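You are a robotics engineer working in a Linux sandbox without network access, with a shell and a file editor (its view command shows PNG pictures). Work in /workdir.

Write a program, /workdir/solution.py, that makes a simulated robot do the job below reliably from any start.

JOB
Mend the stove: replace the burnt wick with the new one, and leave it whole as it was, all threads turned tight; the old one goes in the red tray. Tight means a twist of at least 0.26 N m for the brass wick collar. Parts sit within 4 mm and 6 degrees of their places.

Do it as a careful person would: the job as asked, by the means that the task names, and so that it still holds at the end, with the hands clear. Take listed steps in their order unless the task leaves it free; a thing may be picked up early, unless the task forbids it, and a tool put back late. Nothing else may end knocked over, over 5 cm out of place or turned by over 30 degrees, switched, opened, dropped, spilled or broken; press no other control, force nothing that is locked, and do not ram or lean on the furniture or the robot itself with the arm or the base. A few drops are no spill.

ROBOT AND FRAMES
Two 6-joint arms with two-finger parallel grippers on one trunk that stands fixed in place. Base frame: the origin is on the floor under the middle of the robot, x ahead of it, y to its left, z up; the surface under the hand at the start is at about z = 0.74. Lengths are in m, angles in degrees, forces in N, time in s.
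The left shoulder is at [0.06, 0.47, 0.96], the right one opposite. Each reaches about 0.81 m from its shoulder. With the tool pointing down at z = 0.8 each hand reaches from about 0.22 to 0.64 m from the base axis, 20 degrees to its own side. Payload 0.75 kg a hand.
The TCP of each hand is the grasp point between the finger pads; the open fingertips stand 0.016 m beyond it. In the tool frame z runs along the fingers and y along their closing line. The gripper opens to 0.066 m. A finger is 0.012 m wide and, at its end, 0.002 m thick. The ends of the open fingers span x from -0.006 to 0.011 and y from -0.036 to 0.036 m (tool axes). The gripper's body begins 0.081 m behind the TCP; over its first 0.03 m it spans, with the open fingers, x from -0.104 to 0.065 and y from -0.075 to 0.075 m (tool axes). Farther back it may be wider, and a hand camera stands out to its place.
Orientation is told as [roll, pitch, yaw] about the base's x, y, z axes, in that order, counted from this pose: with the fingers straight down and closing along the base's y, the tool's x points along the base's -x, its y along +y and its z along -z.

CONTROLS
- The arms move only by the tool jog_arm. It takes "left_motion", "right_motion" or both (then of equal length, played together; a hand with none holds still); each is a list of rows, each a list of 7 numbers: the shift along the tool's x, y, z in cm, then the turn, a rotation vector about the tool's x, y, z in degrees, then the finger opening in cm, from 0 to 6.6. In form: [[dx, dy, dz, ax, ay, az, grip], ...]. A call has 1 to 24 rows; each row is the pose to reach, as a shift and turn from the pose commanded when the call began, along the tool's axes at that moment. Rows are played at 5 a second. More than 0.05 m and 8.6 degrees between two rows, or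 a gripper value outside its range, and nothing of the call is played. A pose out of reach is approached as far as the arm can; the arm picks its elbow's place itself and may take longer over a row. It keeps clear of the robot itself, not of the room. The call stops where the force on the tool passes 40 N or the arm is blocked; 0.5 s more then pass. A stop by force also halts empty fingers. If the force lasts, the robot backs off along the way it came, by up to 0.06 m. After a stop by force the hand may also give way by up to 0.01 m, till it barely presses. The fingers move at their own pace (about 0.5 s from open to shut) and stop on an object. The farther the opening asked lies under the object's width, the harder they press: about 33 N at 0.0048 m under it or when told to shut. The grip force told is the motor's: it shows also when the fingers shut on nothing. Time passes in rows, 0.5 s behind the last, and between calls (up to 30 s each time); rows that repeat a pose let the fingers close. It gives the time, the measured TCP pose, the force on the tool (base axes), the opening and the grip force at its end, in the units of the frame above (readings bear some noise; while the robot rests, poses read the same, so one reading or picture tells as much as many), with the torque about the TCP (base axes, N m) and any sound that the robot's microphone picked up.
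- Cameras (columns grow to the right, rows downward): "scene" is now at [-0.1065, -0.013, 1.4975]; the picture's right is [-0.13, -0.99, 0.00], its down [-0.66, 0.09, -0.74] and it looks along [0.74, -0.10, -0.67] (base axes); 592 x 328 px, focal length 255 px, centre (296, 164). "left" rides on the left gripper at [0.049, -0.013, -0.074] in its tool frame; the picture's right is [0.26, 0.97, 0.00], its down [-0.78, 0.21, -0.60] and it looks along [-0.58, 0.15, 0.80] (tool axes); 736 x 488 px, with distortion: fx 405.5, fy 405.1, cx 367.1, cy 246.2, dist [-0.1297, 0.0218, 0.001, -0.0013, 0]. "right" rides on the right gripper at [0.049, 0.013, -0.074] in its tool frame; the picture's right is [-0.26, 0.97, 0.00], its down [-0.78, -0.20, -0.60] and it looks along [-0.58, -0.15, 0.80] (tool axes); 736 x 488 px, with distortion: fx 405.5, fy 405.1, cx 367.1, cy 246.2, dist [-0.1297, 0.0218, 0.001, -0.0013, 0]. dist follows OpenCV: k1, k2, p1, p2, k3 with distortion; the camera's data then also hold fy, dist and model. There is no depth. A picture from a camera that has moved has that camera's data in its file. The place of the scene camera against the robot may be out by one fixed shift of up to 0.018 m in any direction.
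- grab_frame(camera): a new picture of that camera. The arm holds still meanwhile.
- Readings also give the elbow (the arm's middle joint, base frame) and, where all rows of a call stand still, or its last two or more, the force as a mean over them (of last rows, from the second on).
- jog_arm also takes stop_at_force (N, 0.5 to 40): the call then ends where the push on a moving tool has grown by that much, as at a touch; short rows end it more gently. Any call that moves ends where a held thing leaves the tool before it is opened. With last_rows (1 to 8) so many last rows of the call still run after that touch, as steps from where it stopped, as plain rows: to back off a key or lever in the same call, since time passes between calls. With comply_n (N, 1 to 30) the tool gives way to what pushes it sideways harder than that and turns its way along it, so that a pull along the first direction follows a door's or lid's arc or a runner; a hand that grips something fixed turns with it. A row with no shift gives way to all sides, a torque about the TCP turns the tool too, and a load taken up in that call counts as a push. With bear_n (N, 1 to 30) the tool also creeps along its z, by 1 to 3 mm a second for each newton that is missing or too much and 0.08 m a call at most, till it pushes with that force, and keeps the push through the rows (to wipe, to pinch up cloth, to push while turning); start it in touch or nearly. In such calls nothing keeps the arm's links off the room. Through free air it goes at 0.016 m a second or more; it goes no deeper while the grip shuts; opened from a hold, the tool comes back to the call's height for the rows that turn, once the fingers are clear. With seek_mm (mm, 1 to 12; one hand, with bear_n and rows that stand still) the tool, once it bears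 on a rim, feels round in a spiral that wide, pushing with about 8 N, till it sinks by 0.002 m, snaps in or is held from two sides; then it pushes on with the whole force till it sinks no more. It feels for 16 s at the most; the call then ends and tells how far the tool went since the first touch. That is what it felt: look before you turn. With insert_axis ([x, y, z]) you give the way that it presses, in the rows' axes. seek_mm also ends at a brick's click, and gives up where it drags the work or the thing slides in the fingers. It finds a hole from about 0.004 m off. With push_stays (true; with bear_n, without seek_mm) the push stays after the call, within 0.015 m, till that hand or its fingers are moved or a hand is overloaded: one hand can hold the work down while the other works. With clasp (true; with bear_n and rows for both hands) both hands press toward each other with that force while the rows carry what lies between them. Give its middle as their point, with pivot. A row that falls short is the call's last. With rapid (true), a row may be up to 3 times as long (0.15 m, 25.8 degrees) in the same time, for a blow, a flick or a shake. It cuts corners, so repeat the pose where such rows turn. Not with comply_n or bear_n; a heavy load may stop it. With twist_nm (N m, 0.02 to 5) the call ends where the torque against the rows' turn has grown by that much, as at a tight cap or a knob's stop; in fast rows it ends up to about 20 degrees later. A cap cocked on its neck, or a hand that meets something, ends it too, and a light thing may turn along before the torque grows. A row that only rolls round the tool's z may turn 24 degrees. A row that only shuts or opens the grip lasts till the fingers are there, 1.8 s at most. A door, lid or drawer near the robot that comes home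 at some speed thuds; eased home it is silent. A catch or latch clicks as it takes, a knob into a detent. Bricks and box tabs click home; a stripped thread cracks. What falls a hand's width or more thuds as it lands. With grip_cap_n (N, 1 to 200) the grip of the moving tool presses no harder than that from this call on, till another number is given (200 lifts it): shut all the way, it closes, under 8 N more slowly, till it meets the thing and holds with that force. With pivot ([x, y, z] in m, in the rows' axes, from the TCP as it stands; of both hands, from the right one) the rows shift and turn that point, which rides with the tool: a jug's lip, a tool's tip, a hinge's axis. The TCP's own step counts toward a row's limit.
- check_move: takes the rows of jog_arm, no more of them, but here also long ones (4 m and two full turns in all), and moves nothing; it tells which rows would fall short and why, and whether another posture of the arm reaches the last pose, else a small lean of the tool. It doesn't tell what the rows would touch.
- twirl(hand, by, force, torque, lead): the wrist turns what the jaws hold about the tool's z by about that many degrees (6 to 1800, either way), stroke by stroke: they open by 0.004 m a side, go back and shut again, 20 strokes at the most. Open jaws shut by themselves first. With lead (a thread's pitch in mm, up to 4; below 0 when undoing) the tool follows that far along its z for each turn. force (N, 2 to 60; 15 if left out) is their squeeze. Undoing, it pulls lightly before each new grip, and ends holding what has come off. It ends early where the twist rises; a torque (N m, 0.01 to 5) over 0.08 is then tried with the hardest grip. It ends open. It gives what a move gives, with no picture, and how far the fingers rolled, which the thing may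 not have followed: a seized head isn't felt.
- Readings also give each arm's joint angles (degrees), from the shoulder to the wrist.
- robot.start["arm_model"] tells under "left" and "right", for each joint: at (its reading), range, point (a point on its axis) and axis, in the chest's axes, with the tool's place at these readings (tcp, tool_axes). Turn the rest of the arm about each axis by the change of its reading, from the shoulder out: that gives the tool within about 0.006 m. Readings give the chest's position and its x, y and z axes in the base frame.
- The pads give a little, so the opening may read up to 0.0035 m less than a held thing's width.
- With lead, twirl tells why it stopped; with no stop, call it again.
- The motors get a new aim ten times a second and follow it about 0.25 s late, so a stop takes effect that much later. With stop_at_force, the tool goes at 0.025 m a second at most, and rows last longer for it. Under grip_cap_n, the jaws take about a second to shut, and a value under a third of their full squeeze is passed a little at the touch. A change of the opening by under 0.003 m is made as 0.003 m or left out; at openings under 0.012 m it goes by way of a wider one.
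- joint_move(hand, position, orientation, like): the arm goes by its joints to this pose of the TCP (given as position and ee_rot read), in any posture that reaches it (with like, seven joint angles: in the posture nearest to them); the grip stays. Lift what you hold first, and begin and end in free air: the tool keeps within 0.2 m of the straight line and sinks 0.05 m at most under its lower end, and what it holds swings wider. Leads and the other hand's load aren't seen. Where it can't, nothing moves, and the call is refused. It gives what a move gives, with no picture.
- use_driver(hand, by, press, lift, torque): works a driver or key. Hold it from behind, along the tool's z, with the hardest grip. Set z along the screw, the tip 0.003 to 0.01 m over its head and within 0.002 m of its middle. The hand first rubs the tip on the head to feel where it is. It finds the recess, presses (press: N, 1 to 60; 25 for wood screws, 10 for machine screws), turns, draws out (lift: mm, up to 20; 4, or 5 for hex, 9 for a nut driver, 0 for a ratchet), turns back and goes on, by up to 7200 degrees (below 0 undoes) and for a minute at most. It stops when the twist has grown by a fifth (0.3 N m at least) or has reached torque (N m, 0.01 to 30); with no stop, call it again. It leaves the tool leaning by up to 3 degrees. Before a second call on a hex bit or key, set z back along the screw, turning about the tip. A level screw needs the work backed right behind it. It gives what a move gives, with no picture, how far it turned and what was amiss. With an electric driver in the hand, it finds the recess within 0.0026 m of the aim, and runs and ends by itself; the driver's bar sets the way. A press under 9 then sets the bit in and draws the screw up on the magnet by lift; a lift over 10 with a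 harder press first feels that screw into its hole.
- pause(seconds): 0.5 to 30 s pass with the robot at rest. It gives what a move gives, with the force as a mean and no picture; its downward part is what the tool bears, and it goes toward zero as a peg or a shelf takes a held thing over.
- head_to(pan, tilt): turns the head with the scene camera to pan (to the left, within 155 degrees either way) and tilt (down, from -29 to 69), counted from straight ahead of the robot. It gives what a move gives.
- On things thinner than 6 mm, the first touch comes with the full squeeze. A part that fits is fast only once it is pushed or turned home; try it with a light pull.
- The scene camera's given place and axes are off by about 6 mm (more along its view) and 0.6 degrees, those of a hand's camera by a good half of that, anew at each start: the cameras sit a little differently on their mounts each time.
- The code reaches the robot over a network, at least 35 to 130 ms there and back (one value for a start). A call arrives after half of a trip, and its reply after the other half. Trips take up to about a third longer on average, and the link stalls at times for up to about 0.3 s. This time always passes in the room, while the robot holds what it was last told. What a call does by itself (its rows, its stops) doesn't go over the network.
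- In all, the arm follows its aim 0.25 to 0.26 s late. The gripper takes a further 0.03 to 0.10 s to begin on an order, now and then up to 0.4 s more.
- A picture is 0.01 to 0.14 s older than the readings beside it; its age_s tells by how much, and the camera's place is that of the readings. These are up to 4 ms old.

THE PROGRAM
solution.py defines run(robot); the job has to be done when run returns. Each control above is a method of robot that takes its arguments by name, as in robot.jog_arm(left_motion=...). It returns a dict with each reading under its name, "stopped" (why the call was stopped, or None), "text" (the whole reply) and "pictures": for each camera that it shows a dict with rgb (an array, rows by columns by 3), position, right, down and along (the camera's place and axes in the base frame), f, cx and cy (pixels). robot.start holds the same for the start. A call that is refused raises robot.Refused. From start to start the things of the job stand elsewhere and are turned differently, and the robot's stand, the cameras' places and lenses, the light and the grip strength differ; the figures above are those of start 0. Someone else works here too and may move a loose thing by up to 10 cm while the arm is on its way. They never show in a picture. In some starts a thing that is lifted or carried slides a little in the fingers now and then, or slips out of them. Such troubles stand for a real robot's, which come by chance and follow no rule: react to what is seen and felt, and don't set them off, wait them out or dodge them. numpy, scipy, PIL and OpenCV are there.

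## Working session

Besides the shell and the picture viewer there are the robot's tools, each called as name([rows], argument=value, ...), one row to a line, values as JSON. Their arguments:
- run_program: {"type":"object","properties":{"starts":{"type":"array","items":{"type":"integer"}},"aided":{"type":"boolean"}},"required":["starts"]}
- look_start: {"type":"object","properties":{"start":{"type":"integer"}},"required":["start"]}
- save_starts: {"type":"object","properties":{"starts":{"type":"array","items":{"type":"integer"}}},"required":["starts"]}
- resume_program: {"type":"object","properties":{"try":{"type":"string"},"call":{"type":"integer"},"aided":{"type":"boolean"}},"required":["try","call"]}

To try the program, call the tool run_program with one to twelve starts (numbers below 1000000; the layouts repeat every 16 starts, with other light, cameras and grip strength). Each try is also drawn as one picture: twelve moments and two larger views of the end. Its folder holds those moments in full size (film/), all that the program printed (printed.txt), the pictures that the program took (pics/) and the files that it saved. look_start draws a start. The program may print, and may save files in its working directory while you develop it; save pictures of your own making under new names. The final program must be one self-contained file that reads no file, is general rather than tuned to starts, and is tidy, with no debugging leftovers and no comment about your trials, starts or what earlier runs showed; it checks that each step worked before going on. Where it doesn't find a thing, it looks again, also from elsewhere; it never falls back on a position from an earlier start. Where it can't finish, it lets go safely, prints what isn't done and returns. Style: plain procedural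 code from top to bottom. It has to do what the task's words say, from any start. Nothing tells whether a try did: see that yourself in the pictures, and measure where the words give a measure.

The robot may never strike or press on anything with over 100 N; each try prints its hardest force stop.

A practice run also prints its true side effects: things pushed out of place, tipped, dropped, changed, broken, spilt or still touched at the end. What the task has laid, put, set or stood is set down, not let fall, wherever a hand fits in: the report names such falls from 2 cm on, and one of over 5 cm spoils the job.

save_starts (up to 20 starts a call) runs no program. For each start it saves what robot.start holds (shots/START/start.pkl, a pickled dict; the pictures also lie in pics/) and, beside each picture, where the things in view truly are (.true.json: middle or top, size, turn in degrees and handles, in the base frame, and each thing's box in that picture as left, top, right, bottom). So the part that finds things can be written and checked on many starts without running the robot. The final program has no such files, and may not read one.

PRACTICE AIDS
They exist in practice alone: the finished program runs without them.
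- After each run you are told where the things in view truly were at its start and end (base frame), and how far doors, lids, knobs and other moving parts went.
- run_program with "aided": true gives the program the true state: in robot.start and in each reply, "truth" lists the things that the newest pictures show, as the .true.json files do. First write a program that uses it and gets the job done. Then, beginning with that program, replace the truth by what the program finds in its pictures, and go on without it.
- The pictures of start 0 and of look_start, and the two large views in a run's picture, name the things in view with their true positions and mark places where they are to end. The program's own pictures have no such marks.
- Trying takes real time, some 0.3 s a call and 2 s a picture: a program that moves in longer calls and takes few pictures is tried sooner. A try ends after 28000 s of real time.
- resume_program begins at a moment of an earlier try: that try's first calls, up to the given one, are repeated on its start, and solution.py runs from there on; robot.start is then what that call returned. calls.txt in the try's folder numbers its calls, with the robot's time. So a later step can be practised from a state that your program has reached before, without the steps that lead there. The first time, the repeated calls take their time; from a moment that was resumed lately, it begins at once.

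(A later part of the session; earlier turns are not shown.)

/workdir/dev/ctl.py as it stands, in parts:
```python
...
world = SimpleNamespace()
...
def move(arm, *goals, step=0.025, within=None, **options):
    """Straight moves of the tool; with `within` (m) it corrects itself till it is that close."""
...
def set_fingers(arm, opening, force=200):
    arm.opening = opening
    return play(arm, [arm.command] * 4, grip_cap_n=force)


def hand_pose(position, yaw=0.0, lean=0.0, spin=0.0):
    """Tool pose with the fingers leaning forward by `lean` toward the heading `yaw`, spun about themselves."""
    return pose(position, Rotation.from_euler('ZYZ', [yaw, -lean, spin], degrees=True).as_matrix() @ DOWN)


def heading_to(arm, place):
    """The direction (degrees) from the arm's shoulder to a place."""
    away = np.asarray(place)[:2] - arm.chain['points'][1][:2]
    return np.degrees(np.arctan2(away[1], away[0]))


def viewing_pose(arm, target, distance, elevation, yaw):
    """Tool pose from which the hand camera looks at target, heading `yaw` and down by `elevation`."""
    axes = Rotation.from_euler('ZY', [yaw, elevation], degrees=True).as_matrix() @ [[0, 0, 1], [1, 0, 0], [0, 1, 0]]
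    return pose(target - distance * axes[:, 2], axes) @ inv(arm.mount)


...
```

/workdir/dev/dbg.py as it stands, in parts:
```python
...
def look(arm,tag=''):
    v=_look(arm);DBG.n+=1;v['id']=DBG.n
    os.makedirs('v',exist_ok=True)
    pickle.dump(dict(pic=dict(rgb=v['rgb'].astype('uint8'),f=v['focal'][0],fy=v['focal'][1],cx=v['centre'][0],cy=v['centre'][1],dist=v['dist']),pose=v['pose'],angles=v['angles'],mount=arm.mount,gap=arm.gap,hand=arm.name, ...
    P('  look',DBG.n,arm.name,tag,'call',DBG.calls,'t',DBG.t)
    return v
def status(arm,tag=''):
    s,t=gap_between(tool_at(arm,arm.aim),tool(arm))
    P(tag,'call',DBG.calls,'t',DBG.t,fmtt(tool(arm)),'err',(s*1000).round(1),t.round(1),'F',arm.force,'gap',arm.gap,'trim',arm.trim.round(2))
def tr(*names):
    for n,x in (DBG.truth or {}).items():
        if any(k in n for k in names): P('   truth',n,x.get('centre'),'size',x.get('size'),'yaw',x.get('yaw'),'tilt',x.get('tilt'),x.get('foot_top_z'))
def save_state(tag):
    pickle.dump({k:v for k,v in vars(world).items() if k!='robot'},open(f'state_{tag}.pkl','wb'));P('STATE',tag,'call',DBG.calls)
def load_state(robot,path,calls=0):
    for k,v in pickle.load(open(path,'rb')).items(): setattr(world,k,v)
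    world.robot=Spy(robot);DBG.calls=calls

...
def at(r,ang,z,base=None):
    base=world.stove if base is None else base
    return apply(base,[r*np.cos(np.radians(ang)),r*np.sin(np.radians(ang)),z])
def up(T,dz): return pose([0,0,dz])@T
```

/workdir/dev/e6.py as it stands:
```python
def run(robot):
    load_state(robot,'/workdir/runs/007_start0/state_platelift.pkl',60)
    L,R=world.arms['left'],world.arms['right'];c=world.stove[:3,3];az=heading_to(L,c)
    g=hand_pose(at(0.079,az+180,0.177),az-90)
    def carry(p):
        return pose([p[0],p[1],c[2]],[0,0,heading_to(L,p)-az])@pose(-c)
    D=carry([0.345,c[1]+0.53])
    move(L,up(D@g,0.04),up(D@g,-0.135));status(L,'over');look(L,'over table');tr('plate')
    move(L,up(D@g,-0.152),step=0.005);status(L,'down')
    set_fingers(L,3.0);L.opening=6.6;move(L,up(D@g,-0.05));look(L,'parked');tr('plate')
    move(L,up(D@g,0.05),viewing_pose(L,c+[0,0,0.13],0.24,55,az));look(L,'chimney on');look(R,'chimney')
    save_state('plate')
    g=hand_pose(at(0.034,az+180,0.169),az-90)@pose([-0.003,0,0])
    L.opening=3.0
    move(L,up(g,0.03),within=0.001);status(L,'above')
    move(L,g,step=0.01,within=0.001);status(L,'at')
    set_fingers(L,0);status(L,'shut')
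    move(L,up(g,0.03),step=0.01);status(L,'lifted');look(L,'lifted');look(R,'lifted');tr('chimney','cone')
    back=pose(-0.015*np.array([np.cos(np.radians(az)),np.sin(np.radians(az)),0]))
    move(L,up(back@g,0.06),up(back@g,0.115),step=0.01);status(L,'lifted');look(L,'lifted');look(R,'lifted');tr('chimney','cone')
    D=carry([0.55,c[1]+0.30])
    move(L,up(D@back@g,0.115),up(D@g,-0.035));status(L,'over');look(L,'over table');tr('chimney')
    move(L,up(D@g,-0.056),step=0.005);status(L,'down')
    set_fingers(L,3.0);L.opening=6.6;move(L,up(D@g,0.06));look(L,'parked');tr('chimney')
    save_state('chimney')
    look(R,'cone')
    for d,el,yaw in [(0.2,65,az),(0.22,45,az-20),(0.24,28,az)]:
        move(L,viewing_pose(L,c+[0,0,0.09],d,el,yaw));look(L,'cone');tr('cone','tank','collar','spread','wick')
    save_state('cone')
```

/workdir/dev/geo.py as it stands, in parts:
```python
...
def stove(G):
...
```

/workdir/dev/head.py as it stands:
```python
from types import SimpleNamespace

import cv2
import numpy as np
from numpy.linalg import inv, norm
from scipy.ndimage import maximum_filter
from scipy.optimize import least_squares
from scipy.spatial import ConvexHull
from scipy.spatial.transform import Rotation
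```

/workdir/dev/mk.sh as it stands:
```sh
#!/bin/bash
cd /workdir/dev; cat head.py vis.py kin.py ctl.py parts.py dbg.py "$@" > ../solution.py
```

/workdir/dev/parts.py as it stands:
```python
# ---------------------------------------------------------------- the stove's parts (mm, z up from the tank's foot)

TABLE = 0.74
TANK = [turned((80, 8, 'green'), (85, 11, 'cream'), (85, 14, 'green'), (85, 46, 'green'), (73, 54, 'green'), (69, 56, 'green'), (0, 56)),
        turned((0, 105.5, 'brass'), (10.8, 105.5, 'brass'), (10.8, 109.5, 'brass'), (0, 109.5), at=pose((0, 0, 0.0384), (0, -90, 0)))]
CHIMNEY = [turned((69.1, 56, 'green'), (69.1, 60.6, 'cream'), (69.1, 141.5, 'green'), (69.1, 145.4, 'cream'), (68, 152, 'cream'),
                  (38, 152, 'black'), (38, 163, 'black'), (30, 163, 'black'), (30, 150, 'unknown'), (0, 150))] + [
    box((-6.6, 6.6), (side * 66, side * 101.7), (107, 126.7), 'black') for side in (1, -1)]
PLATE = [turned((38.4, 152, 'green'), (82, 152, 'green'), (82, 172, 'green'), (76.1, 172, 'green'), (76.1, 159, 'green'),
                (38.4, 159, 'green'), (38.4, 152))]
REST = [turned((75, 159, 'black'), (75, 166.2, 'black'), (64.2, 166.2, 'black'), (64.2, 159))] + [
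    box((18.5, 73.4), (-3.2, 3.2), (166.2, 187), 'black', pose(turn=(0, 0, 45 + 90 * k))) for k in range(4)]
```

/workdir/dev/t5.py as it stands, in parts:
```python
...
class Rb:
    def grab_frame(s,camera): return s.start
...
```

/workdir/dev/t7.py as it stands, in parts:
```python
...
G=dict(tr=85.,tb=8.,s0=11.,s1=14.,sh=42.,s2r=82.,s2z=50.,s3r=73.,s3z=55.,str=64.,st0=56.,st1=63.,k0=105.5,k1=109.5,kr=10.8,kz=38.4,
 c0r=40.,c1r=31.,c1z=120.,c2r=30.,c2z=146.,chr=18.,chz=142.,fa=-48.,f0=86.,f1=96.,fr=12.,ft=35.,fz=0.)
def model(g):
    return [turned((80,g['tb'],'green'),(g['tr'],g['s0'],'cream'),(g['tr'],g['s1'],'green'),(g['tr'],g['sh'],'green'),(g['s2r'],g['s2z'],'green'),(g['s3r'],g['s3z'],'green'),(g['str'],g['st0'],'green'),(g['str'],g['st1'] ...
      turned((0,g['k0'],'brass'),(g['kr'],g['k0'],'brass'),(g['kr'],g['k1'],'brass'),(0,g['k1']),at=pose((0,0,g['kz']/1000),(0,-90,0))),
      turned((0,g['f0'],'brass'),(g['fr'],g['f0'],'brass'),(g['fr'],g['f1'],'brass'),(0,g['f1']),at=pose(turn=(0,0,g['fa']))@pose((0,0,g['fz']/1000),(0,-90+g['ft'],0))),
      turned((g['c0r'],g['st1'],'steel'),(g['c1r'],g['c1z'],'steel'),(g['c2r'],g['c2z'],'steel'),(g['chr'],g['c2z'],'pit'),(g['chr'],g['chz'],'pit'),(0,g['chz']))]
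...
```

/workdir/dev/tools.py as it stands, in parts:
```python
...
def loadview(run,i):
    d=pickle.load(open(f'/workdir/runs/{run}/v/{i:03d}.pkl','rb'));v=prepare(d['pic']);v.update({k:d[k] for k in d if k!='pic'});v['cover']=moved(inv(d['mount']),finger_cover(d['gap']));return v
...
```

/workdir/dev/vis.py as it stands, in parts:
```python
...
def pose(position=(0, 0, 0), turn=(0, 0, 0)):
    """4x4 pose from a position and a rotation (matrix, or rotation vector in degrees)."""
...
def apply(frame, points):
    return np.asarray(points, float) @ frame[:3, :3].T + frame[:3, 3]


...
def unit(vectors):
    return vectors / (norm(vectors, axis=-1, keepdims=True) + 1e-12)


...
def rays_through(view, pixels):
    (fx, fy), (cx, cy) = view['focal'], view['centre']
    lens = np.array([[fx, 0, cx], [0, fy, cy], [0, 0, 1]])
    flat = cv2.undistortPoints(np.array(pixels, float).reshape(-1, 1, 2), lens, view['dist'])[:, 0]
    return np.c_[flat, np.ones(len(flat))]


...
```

View /workdir/pics/m.png

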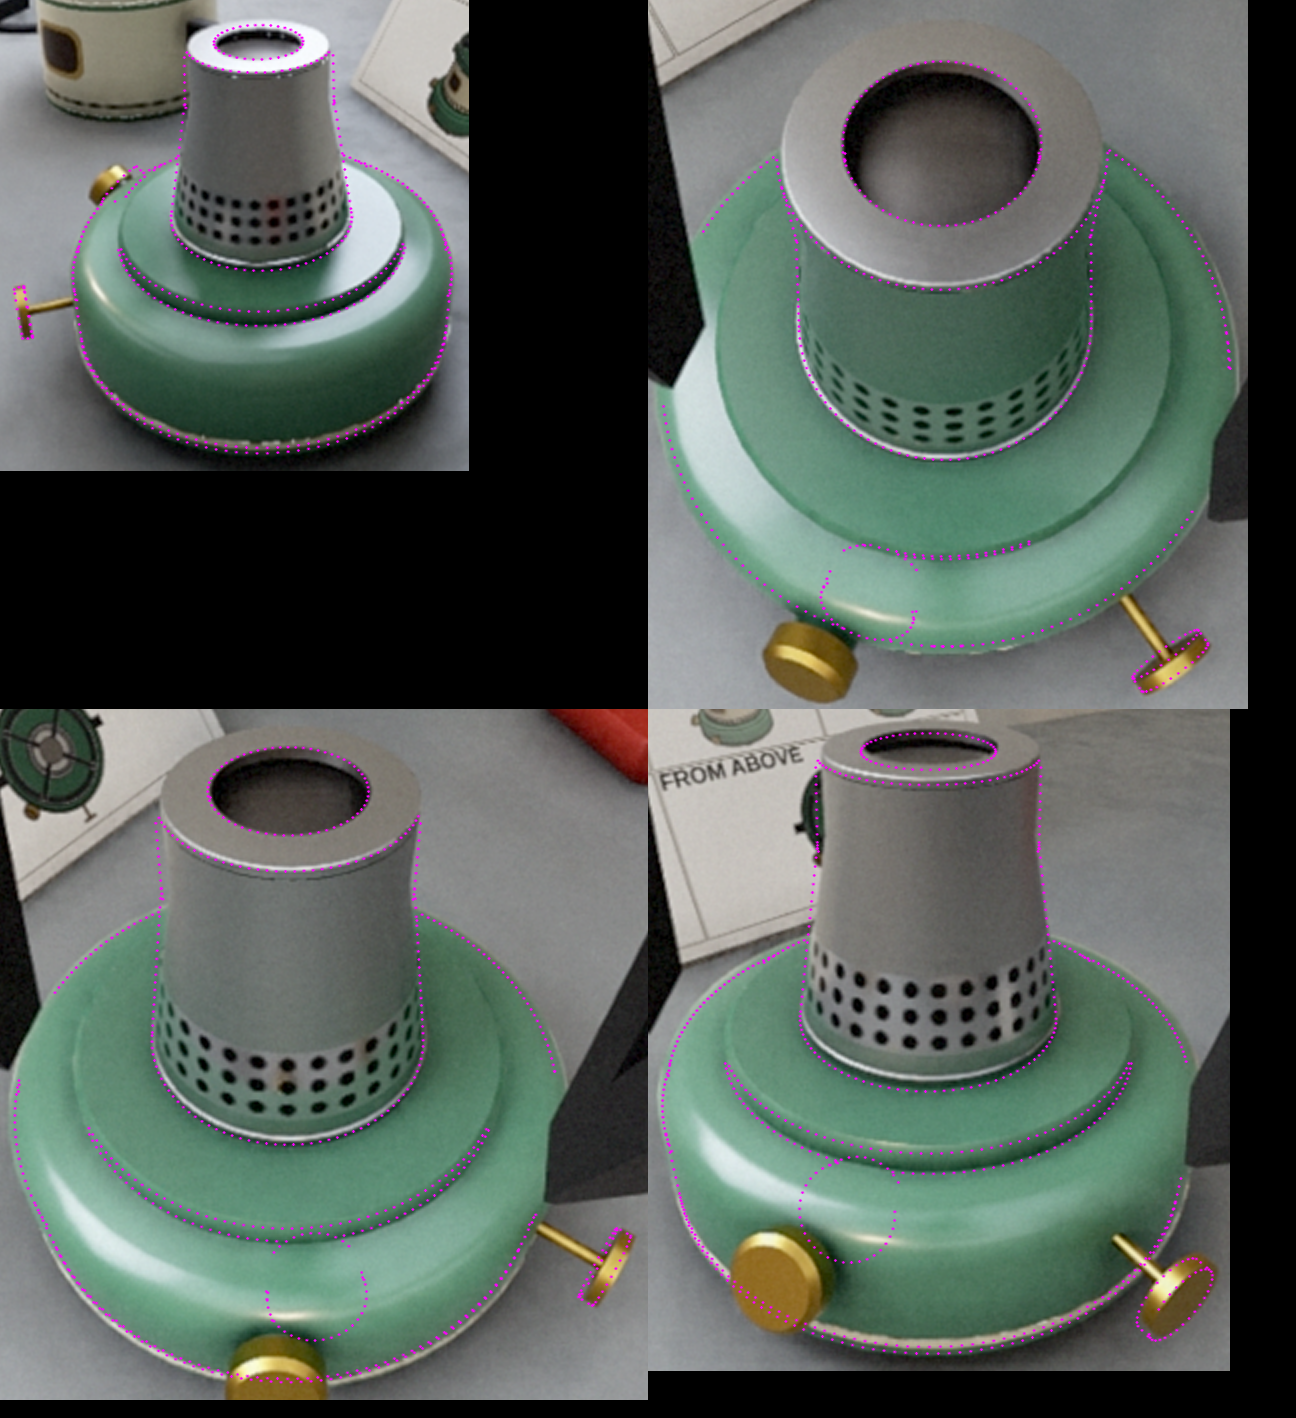

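```bash
cd /workdir && cat >> dev/tools.py <<'EOF'
def triangulate(obs,upright=True):
    """obs: [(view,(u,v))] -> point in base frame"""
    A=np.zeros((3,3));b=np.zeros(3)
    for v,p in obs:
        p=(735-p[0],487-p[1]) if upright else p
        d=v['pose'][:3,:3]@unit(rays_through(v,[p])[0]);M=np.eye(3)-np.outer(d,d);A+=M;b+=M@v['pose'][:3,3]
    return np.linalg.solve(A,b)
EOF
python3 - <<'EOF'
exec(open('dev/tools.py').read())
V={i:loadview('009_start0',i) for i in (12,13,14)}
p=triangulate([(V[12],(296,432)),(V[13],(363,453)),(V[14],(291,418))]);q=apply(inv(V[12]['stove']),p)*1000;print(q,np.hypot(*q[:2]),np.degrees(np.arctan2(q[1],q[0])))
EOF
```

```text
[-56.2387  80.1478  46.2434] 97.91053656241816 125.05686215648169
```

```bash
cd /workdir && sed -i "s/fa=-48.,f0=86.,f1=96.,fr=12.,ft=35.,fz=0.)/fa=-55.,f0=9.,f1=98.,fr=12.,ft=30.,fz=46.)/; s/turned((0,g\['f0'\],'brass'),(g\['fr'\],g\['f0'\],'brass'),(g\['fr'\],g\['f1'\],'brass'),(0,g\['f1'\]),at=pose(turn=(0,0,g\['fa'\]))@pose((0,0,g\['fz'\]\/1000)/turned((0,-g['f0'],'brass'),(g['fr'],-g['f0'],'brass'),(g['fr'],0,'brass'),(0,0),at=pose(turn=(0,0,g['fa']))@pose((-g['f1']\/1000,0,g['fz']\/1000)/" dev/t7.py && python3 dev/t7.py ba
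```

```text
0.64 8 0.391; 7 0.661; 7 0.753; 6 0.753; 6 0.753; 5 0.769; 5 0.779; 4 0.781; 4 0.762; 3 0.776; 3 0.781; 3 0.782; 2 0.76; 2 0.767; 
tb=9.1?, s0=15.8?, s1=15.8?, sh=42.2?, s2r=84.3, s2z=45.7?, s3r=76.5?, s3z=54.2?, str=63.7, st0=54.3, k0=104.8, k1=108.8, kr=10.7, c0r=39.9, c1r=28.6, c1z=119.1?, c2r=28.9, c2z=143.9, chr=17.7, chz=144.1, fa=-54.9, f0=7.3?, f1=97.6, fr=11.7, ft=30.1?, fz=45.6?
[np.float64(0.75), np.float64(0.78), np.float64(0.8), np.float64(0.74)]
[ -3.8915  -6.7452 -12.7969]
[-0.9735  1.0191  3.586 ]
[-1.664   1.2542  3.4406]
[-1.9945  0.1695  3.7829]
```

View /workdir/pics/m.png

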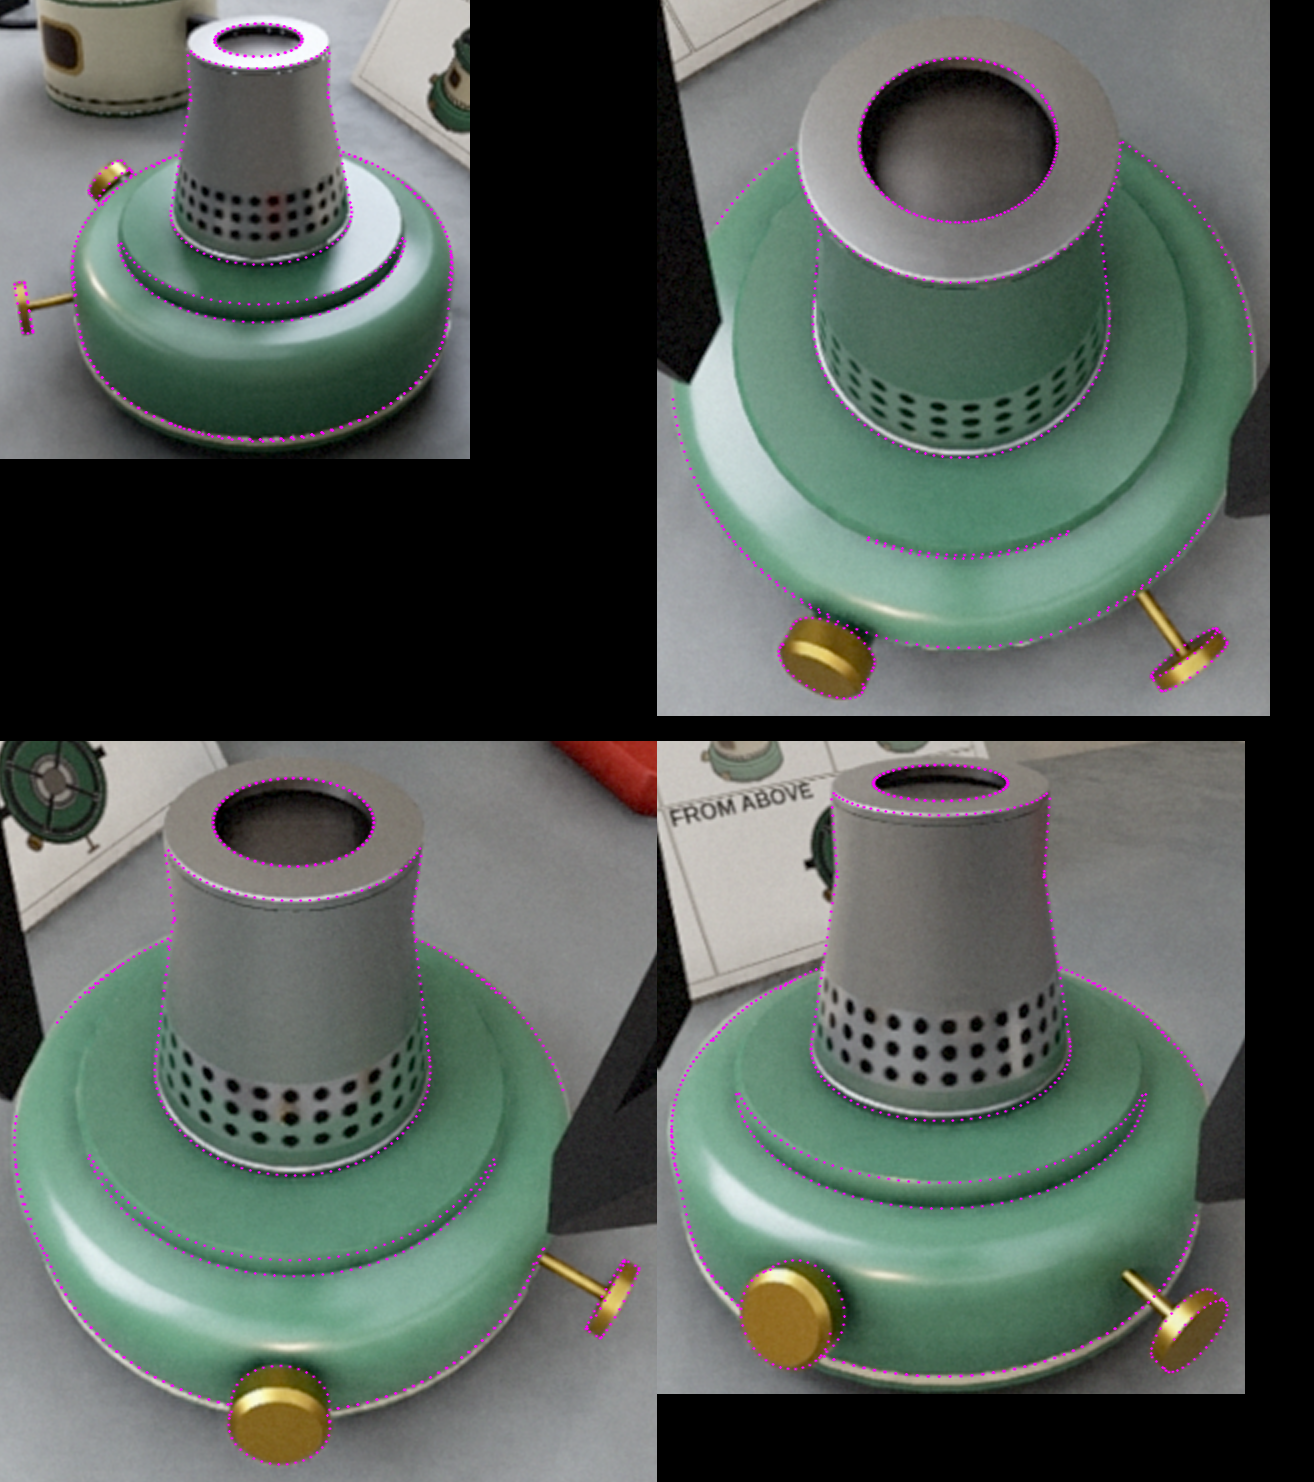

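```bash
cd /workdir && cat > dev/e7.py <<'EOF'
def run(robot):
    load_state(robot,'/workdir/runs/009_start0/state_cone.pkl',97)
    L,R=world.arms['left'],world.arms['right'];c=world.stove[:3,3];az=heading_to(L,c)
    def carry(p):
        return pose([p[0],p[1],c[2]],[0,0,heading_to(L,p)-az])@pose(-c)
    g=hand_pose(at(0,0,0.142),az,15)@pose([-0.003,0,0])
    move(L,up(g,0.04),within=0.001);status(L,'above');look(L,'above cone')
    move(L,g,step=0.01,within=0.001);status(L,'at')
    set_fingers(L,0,15);status(L,'shut')
    move(L,up(g,0.03),step=0.01);status(L,'lifted');look(L,'lifted');look(R,'lifted');tr('cone','spread')
    move(L,up(g,0.095),step=0.01);status(L,'lifted');look(L,'lifted');look(R,'lifted');tr('cone','spread')
    D=carry([0.41,c[1]+0.26])
    move(L,up(D@g,0.095),up(D@g,-0.045));status(L,'over');look(L,'over table');tr('cone')
    move(L,up(D@g,-0.063),step=0.005);status(L,'down')
    set_fingers(L,6.6);move(L,up(D@g,0.06));look(L,'parked');tr('cone')
    move(R,viewing_pose(R,c+[0,0,0.10],0.24,18,60));look(R,'spreader')
    for d,el,yaw in [(0.16,65,az),(0.17,45,az-25),(0.19,25,az)]:
        move(L,viewing_pose(L,c+[0,0,0.10],d,el,yaw));look(L,'spreader');tr('cone','tank','collar','spread','wick')
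    save_state('spreader')
EOF
dev/mk.sh e7.py && python3 dev/mock.py 0
```

```text
Traceback (most recent call last):
  File "/workdir/dev/mock.py", line 22, in <module>
    r=make(ns,pickle.load(open(f'/workdir/shots/{sys.argv[1] if len(sys.argv)>1 else 0}/start.pkl','rb')));ns['run'](r);print('mock ok, sim time',r.t)
                                                                                                           ~~~~~~~~~^^^
  File "solution.py", line 645, in run
    move(L,viewing_pose(L,c+[0,0,0.10],d,el,yaw));look(L,'spreader');tr('cone','tank','collar','spread','wick')
    ~~~~^^^^^^^^^^^^^^^^^^^^^^^^^^^^^^^^^^^^^^^^^
  File "solution.py", line 461, in move
    raise Trouble(f'the {arm.name} hand cannot reach {np.round(goals[-1][:3, 3], 3)}')
Trouble: the left hand cannot reach [0.522 0.167 0.905]
```

```bash
cd /workdir && sed -i 's/\[(0.16,65,az),(0.17,45,az-25),(0.19,25,az)\]/[(0.19,60,az),(0.19,42,az-25),(0.19,22,az)]/' dev/e7.py && dev/mk.sh e7.py && python3 dev/mock.py 0; cat /tmp/mock/follow.txt | cut -c1-12,120-
```

```text
mock ok, sim time 35.0
98 l n=7 las.01] q=[33. 40. 57.  0. 67. -2.]
100 l n=5 la0.01] q=[33. 42. 62.  0. 61. -2.]
102 l n=5 laq=[33. 40. 58.  0. 65. -2.]
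105 l n=8 la0.01] q=[33. 39. 48.  0. 77. -2.]
108 l n=19 l-0.01] q=[ 10.   8. 129.   0.  27.  -2.]
110 l n=5 la0.01] q=[ 10.  11. 130.   0.  24.  -2.]
112 l n=6 la0.01] q=[ 10.  -5. 120.   0.  49.  -2.]
114 r n=6 laq=[ 47.  42.  67.  12.  37. -35.]
116 l n=11 l 0.31 -0.01] q=[ 33.  45.  47.  -0.  95. -17.]
118 l n=6 la0.01] q=[ 27.  28.  80.   6.  61. -50.]
120 l n=6 la0.01] q=[ 33.  17. 110.  -0.  20. -16.]
```

resume_program(try="009_start0", call=97, aided=true)

```text
start 0: the program crashed; ended at 168 s after 2 calls; force stops 0; side effects: none; picture: runs/010_start0/film.png
truly, at the start (base frame, m): new wick middle [0.382, 0.047, 0.763], turned -6.0 degrees; flame spreader middle [0.55, 0.15, 0.86], turned -90.0 degrees; burner cone middle [0.55, 0.15, 0.844], turned -90.0 degrees; stove chimney middle [0.55, 0.15, 0.85], turned -90.0 degrees; stove top plate middle [0.55, 0.15, 0.902], turned -90.0 degrees; iron pan rest middle [0.55, 0.15, 0.913], turned -90.0 degrees; stove scrap top [0.544, -0.225, 0.744], turned -123.0 degrees; red tray middle [0.544, -0.225, 0.755], turned -123.0 degrees; paraffin stove tank middle [0.538, 0.151, 0.799], turned -90.0 degrees
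truly, at the end (base frame, m): new wick middle [0.382, 0.047, 0.763], turned -6.0 degrees; burner cone middle [0.55, 0.15, 0.844], turned -90.0 degrees; stove chimney middle [0.55, 0.152, 0.85], turned -90.0 degrees; stove top plate middle [0.431, 0.492, 0.75], turned -41.0 degrees; iron pan rest middle [0.501, 0.669, 0.754], turned -90.0 degrees; stove scrap top [0.544, -0.225, 0.744], turned -123.0 degrees; paraffin stove tank middle [0.539, 0.151, 0.799], turned -90.0 degrees; red tray middle [0.544, -0.225, 0.755], turned -123.0 degrees; paraffin stove leaflet middle [0.818, 0.174, 0.873], turned -85.0 degrees
Traceback (most recent call last):
  File "solution.py", line 634, in run
    move(L,up(g,0.04),within=0.001);status(L,'above');look(L,'above cone')
    ~~~~^^^^^^^^^^^^^^^^^^^^^^^^^^^
  File "solution.py", line 468, in move
    reply = follow(arm, path[[-1, -1]])
  File "solution.py", line 621, in follow
    a0=arm.angles.copy();r=_follow(arm,path,**o)
                           ~~~~~~~^^^^^^^^^^^^^^
  File "solution.py", line 454, in follow
    return play(arm, commands, **options)
  File "solution.py", line 424, in play
    reply = call('jog_arm', **{arm.name + '_motion': rows}, **options)
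  File "solution.py", line 390, in call
    reply = getattr(world.robot, control)(**arguments)
  File "solution.py", line 593, in f
    t0=time.time();r=getattr(s.r,k)(**kw);DBG.calls+=1;open('times.txt','a').write(f"{DBG.calls} {k} {time.time()-t0:.2f} {r.get('time_s',DBG.t)-DBG.t:.2f} {time.time():.1f}\n")
                     ~~~~~~~~~~~~~~^^^^^^
Refused: row 1 steps farther than a row can; nothing moved
```

```bash
cd /workdir && head -5 runs/009_start0/calls.txt | cut -c1-200; tail -4 runs/009_start0/calls.txt | cut -c1-200; wc -l runs/0{07,08,09,10}_start0/calls.txt; head -5 runs/010_start0/calls.txt | cut -c1-200; tail -4 runs/010_start0/calls.txt | cut -c1-200; tail -3 runs/007_start0/calls.txt | cut -c1-200; cat runs/008_start0/calls.txt | cut -c1-100 | tail -5; cat runs/010_start0/dbg.txt
```

```text
1 3.2 s jog_arm
2 8.1 s jog_arm
3 8.2 s grab_frame
4 8.5 s grab_frame
5 11.5 s jog_arm
94 171.9 s jog_arm
95 172.0 s grab_frame
96 174.4 s jog_arm
97 174.6 s grab_frame
  60 runs/007_start0/calls.txt
  60 runs/008_start0/calls.txt
  97 runs/009_start0/calls.txt
  98 runs/010_start0/calls.txt
 315 total
1 3.2 s jog_arm
2 8.1 s jog_arm
3 8.2 s grab_frame
4 8.5 s grab_frame
5 11.5 s jog_arm
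95 162.8 s grab_frame
96 165.3 s jog_arm
97 165.4 s grab_frame
98 168.2 s jog_arm
58 108.3 s jog_arm
59 108.4 s grab_frame
60 108.6 s grab_frame
56 103.8 s grab_frame
57 105.4 s jog_arm
58 108.3 s jog_arm
59 108.4 s grab_frame
60 108.6 s grab_framecat: runs/010_start0/dbg.txt: No such file or directory
```

View /workdir/runs/010_start0/film.png

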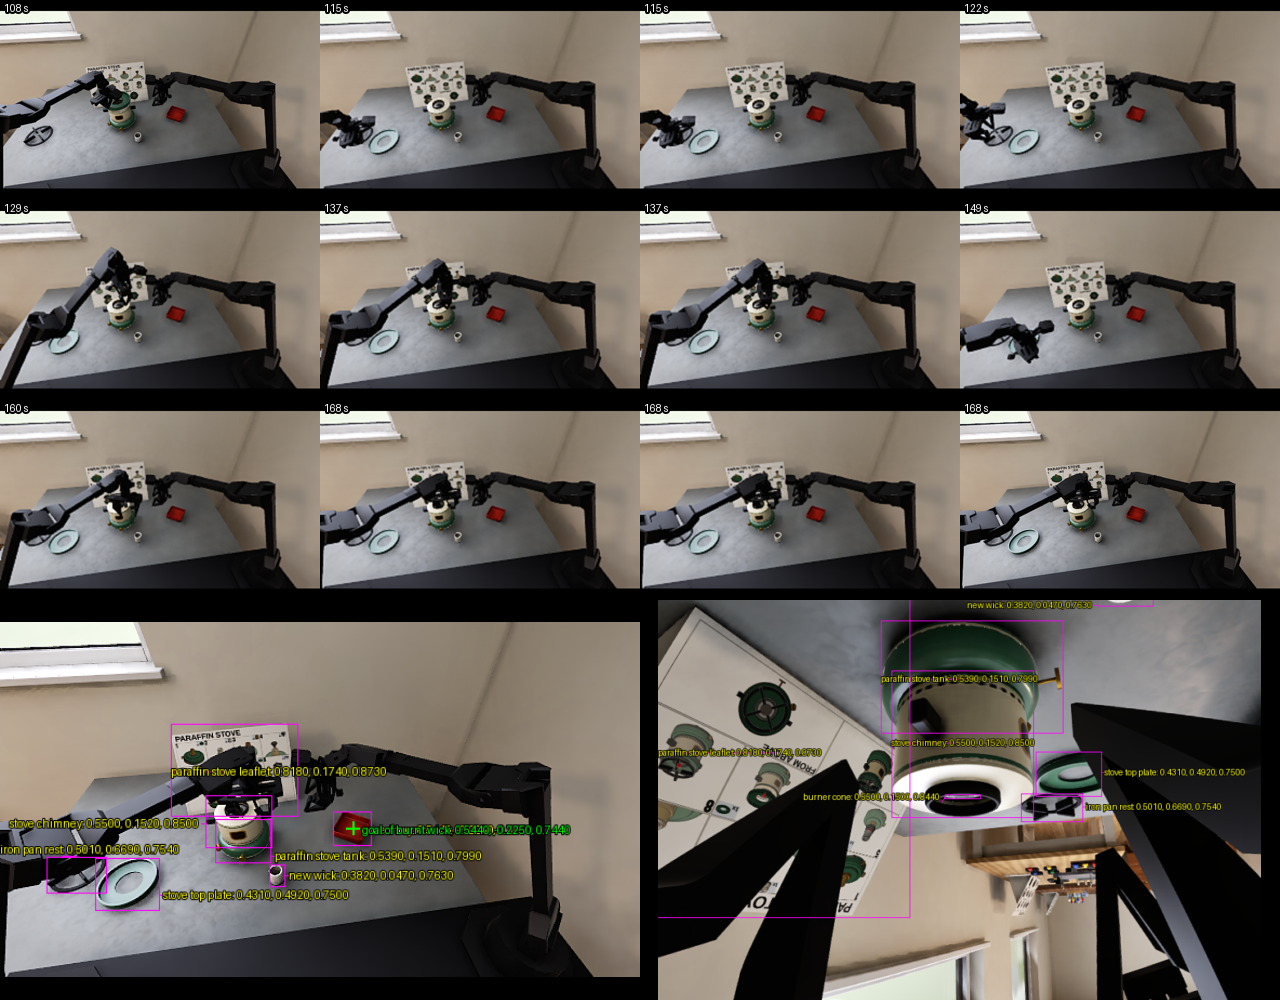

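```bash
cd /workdir && cat > solution.py <<'EOF'
def run(robot):
    open('dbg.txt','w').write(robot.start['text']+'\n'+str({k:v for k,v in robot.start.items() if k not in('pictures','text','truth','arm_model')}))
    r=robot.grab_frame(camera='left');r=robot.grab_frame(camera='scene')
    open('dbg.txt','a').write('\n'+str(r.get('truth')))
EOF
```

```text
(no output)
```

resume_program(try="010_start0", call=61, aided=true)

```text
start 0: the program ran to its end; ended at 114 s after 2 calls; force stops 0; side effects: stove plate is still touched; picture: runs/011_start0/film.png
truly, at the start (base frame, m): new wick middle [0.382, 0.047, 0.763], turned -6.0 degrees; flame spreader middle [0.55, 0.15, 0.86], turned -90.0 degrees; burner cone middle [0.55, 0.15, 0.844], turned -90.0 degrees; stove chimney middle [0.55, 0.15, 0.85], turned -90.0 degrees; stove top plate middle [0.55, 0.15, 0.902], turned -90.0 degrees; iron pan rest middle [0.55, 0.15, 0.913], turned -90.0 degrees; stove scrap top [0.544, -0.225, 0.744], turned -123.0 degrees; red tray middle [0.544, -0.225, 0.755], turned -123.0 degrees; paraffin stove tank middle [0.538, 0.151, 0.799], turned -90.0 degrees
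truly, at the end (base frame, m): new wick middle [0.382, 0.047, 0.763], turned -6.0 degrees; flame spreader middle [0.55, 0.15, 0.86], turned -90.0 degrees; burner cone middle [0.55, 0.15, 0.844], turned -90.0 degrees; stove chimney middle [0.55, 0.152, 0.85], turned -90.0 degrees; stove top plate middle [0.341, 0.682, 0.838], turned -16.0 degrees; iron pan rest middle [0.501, 0.669, 0.754], turned -90.0 degrees; stove scrap top [0.544, -0.225, 0.744], turned -123.0 degrees; red tray middle [0.544, -0.225, 0.755], turned -123.0 degrees; paraffin stove tank middle [0.539, 0.151, 0.799], turned -90.0 degrees; paraffin stove leaflet middle [0.818, 0.174, 0.873], turned -85.0 degrees
```

```bash
cd /workdir && cut -c1-1800 runs/011_start0/dbg.txt; tail -4 runs/011_start0/calls.txt
```

```text
time_s: 114.1
left_position: [0.2799, 0.6335, 0.8551]
left_ee_rot: [0.7, 0.0, -55.2]
left_force: [0.1, 0.6, -1.2]
left_ft_torque: [-0.17, 0.17, 0.0]
left_finger_gap: 0.0048
left_finger_force: 33.2
left_joint angles: [-36.6, -1.1, 0.0, 134.5, 0.0, 45.8, -91.9]
left_elbow: [0.1032, 0.502, 1.2612]
right_position: [0.4719, -0.0651, 0.9715]
right_ee_rot: [-9.1, -30.1, 87.4]
right_force: [0.5, -0.7, 0.2]
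right_ft_torque: [0.01, 0.0, 0.01]
right_finger_gap: 0.066
right_finger_force: 0.0
right_joint angles: [39.3, 27.5, 0.0, 73.4, 19.2, 53.0, -53.7]
right_elbow: [0.208, -0.3491, 1.199]
left joints allow a turn about the tool's z of: [80.0, -260.0]
chest position: [-0.0001, 0.0002, 0.9599]
chest axes: [[1.0, 0.0, 0.0], [0.0, 1.0, -0.0001], [0.0, 0.0001, 1.0]]
head pan, tilt: [-7.4, 42.0]
{'stopped': None, 'time_s': 114.1, 'left_position': [0.2799, 0.6335, 0.8551], 'left_ee_rot': [0.7, 0.0, -55.2], 'left_force': [0.1, 0.6, -1.2], 'left_ft_torque': [-0.17, 0.17, 0.0], 'left_finger_gap': 0.0048, 'left_finger_force': 33.2, 'left_joint angles': [-36.6, -1.1, 0.0, 134.5, 0.0, 45.8, -91.9], 'left_elbow': [0.1032, 0.502, 1.2612], 'right_position': [0.4719, -0.0651, 0.9715], 'right_ee_rot': [-9.1, -30.1, 87.4], 'right_force': [0.5, -0.7, 0.2], 'right_ft_torque': [0.01, 0.0, 0.01], 'right_finger_gap': 0.066, 'right_finger_force': 0.0, 'right_joint angles': [39.3, 27.5, 0.0, 73.4, 19.2, 53.0, -53.7], 'right_elbow': [0.208, -0.3491, 1.199], "left joints allow a turn about the tool's z of": [80.0, -260.0], 'chest position': [-0.0001, 0.0002, 0.9599], 'chest axes': [[1.0, 0.0, 0.0], [0.0, 1.0, -0.0001], [0.0, 0.0001, 1.0]], 'head pan, tilt': [-7.4, 42.0]}
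[{'name': 'new wick', 'centre': [0.382, 0.047, 0.763], 'size': [0.047, 0.047, 0.046], 'yaw': -6.0, 'tilt': 0, 'foot_top_z': [0.74, 0.786]}, {'name': 'flame spreader', 'centre': [0.55, 0.15, 0.86], 'size': [0.045, 0.045, 0.04], 'yaw': -90.0, 'tilt': 0, 'foot_top_z': [0.84, 0.88]}, {'name': 'burner cone', 'centre': [0.55, 0.15, 0.844], 'size': [0.08, 0.08, 0.083], 'yaw': -90.0, 'tilt': 0, 'foot_top_z': [0.803, 0.886]}, {'name': 'stove chimney', 'centre': [0.55, 0.152, 0.85], 'size': [0.204, 0.138, 0.108], 'yaw': -90.0, 'tilt': 0, 'foot_top_z': [0.796, 0.904], 'handles': [[0.55, 0.241, 0.857], [0.55, 0.063, 0.857]]}, {'name': 'stove top plate', 'centre': [0.341, 0.682, 0.838], 'size': [0.164, 0.164, 0.02], 'yaw': -16.0, 'tilt': 2, 'foot_top_z': [0.825, 0.851]}, {'name': 'iron pan rest', 'centre': [0.501, 0.669, 0.754], 'size': [0.149, 0.149, 0.028], 'yaw': -90.0, 'tilt': 0, 'foot_top_z': [0.74, 0.768]}, {'name': 'stove scrap', 'top': [0.544, -0.225, 0.744], 'size': [0.104, 0.104], 'yaw': -123.0}, {'name': 'red tray', 'centre': [0.544, -0.225, 0.755], 'size': [0.11, 0.11, 0.03], 'yaw': -123.0, 'tilt': 0, 'foot_top_z': [0.74, 0.77]}, {'name': 'paraffin stove tank', 'centre': [0.539, 0.151, 0.799], 'size': [0.174, 0.195, 0.118], 'yaw': -90.0, 'tilt': 0, 'foot_top_z': [0.74, 0.858]}, {'name': 'paraffin stove leaflet', 'centre': [0.818, 0.174, 0.873], 'size': [0.42, 0.193, 0.265], 'yaw': -85.0, 'tilt': 0, 'foot_top_z': [0.74, 1.005]}]
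60 108.6 s grab_frame
61 114.1 s jog_arm
62 114.2 s grab_frame
63 114.3 s grab_frame
```

```bash
cd /workdir && dev/mk.sh e7.py
```

```text
(no output)
```

resume_program(try="009_start0", call=97, aided=true)

```text
start 0: the program crashed; ended at 168 s after 2 calls; force stops 0; side effects: none; picture: runs/012_start0/film.png
truly, at the start (base frame, m): new wick middle [0.382, 0.047, 0.763], turned -6.0 degrees; flame spreader middle [0.55, 0.15, 0.86], turned -90.0 degrees; burner cone middle [0.55, 0.15, 0.844], turned -90.0 degrees; stove chimney middle [0.55, 0.15, 0.85], turned -90.0 degrees; stove top plate middle [0.55, 0.15, 0.902], turned -90.0 degrees; iron pan rest middle [0.55, 0.15, 0.913], turned -90.0 degrees; stove scrap top [0.544, -0.225, 0.744], turned -123.0 degrees; red tray middle [0.544, -0.225, 0.755], turned -123.0 degrees; paraffin stove tank middle [0.538, 0.151, 0.799], turned -90.0 degrees
truly, at the end (base frame, m): new wick middle [0.382, 0.047, 0.763], turned -6.0 degrees; burner cone middle [0.55, 0.15, 0.844], turned -90.0 degrees; stove chimney middle [0.55, 0.152, 0.85], turned -90.0 degrees; stove top plate middle [0.431, 0.492, 0.75], turned -41.0 degrees; iron pan rest middle [0.501, 0.669, 0.754], turned -90.0 degrees; stove scrap top [0.544, -0.225, 0.744], turned -123.0 degrees; paraffin stove tank middle [0.539, 0.151, 0.799], turned -90.0 degrees; red tray middle [0.544, -0.225, 0.755], turned -123.0 degrees; paraffin stove leaflet middle [0.818, 0.174, 0.873], turned -85.0 degrees
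Traceback (most recent call last):
  File "solution.py", line 634, in run
    move(L,up(g,0.04),within=0.001);status(L,'above');look(L,'above cone')
    ~~~~^^^^^^^^^^^^^^^^^^^^^^^^^^^
  File "solution.py", line 468, in move
    reply = follow(arm, path[[-1, -1]])
  File "solution.py", line 621, in follow
    a0=arm.angles.copy();r=_follow(arm,path,**o)
                           ~~~~~~~^^^^^^^^^^^^^^
  File "solution.py", line 454, in follow
    return play(arm, commands, **options)
  File "solution.py", line 424, in play
    reply = call('jog_arm', **{arm.name + '_motion': rows}, **options)
  File "solution.py", line 390, in call
    reply = getattr(world.robot, control)(**arguments)
  File "solution.py", line 593, in f
    t0=time.time();r=getattr(s.r,k)(**kw);DBG.calls+=1;open('times.txt','a').write(f"{DBG.calls} {k} {time.time()-t0:.2f} {r.get('time_s',DBG.t)-DBG.t:.2f} {time.time():.1f}\n")
                     ~~~~~~~~~~~~~~^^^^^^
Refused: row 1 steps farther than a row can; nothing moved
```

```bash
cd /workdir && cat runs/012_start0/dbg.txt
```

```text
cat: runs/012_start0/dbg.txt: No such file or directory
```

```bash
cd /workdir && python3 - <<'EOF'
a=open('dev/e6.py').read();b=open('dev/e7.py').read()
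a=a[:a.index("    look(R,'cone')")]
b=b[b.index("    g=hand_pose(at(0,0,0.142)"):]
open('dev/e8.py','w').write(a+b)
EOF
dev/mk.sh e8.py && python3 dev/mock.py 0
```

```text
mock ok, sim time 82.59999999999998
```

resume_program(try="007_start0", call=60, aided=true)

```text
start 0: the program ran to its end; ended at 218 s after 61 calls; force stops 0; side effects: none; picture: runs/013_start0/film.png
truly, at the start (base frame, m): new wick middle [0.382, 0.047, 0.763], turned -6.0 degrees; flame spreader middle [0.55, 0.15, 0.86], turned -90.0 degrees; burner cone middle [0.55, 0.15, 0.844], turned -90.0 degrees; stove chimney middle [0.55, 0.15, 0.85], turned -90.0 degrees; stove top plate middle [0.55, 0.15, 0.902], turned -90.0 degrees; iron pan rest middle [0.55, 0.15, 0.913], turned -90.0 degrees; stove scrap top [0.544, -0.225, 0.744], turned -123.0 degrees; red tray middle [0.544, -0.225, 0.755], turned -123.0 degrees; paraffin stove tank middle [0.538, 0.151, 0.799], turned -90.0 degrees
truly, at the end (base frame, m): new wick middle [0.382, 0.047, 0.763], turned -6.0 degrees; flame spreader middle [0.55, 0.15, 0.86], turned -90.0 degrees; burner cone middle [0.412, 0.409, 0.781], turned -67.0 degrees; stove chimney middle [0.55, 0.45, 0.794], turned -60.0 degrees; stove top plate middle [0.342, 0.682, 0.75], turned -16.0 degrees; iron pan rest middle [0.501, 0.669, 0.754], turned -90.0 degrees; brass wick collar middle [0.55, 0.15, 0.829], turned -90.0 degrees; burnt wick middle [0.55, 0.15, 0.838], turned -90.0 degrees; stove scrap top [0.544, -0.225, 0.744], turned -123.0 degrees; paraffin stove tank middle [0.539, 0.151, 0.799], turned -90.0 degrees; red tray middle [0.544, -0.225, 0.755], turned -123.0 degrees; paraffin stove leaflet middle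 [0.818, 0.174, 0.873], turned -85.0 degrees
```

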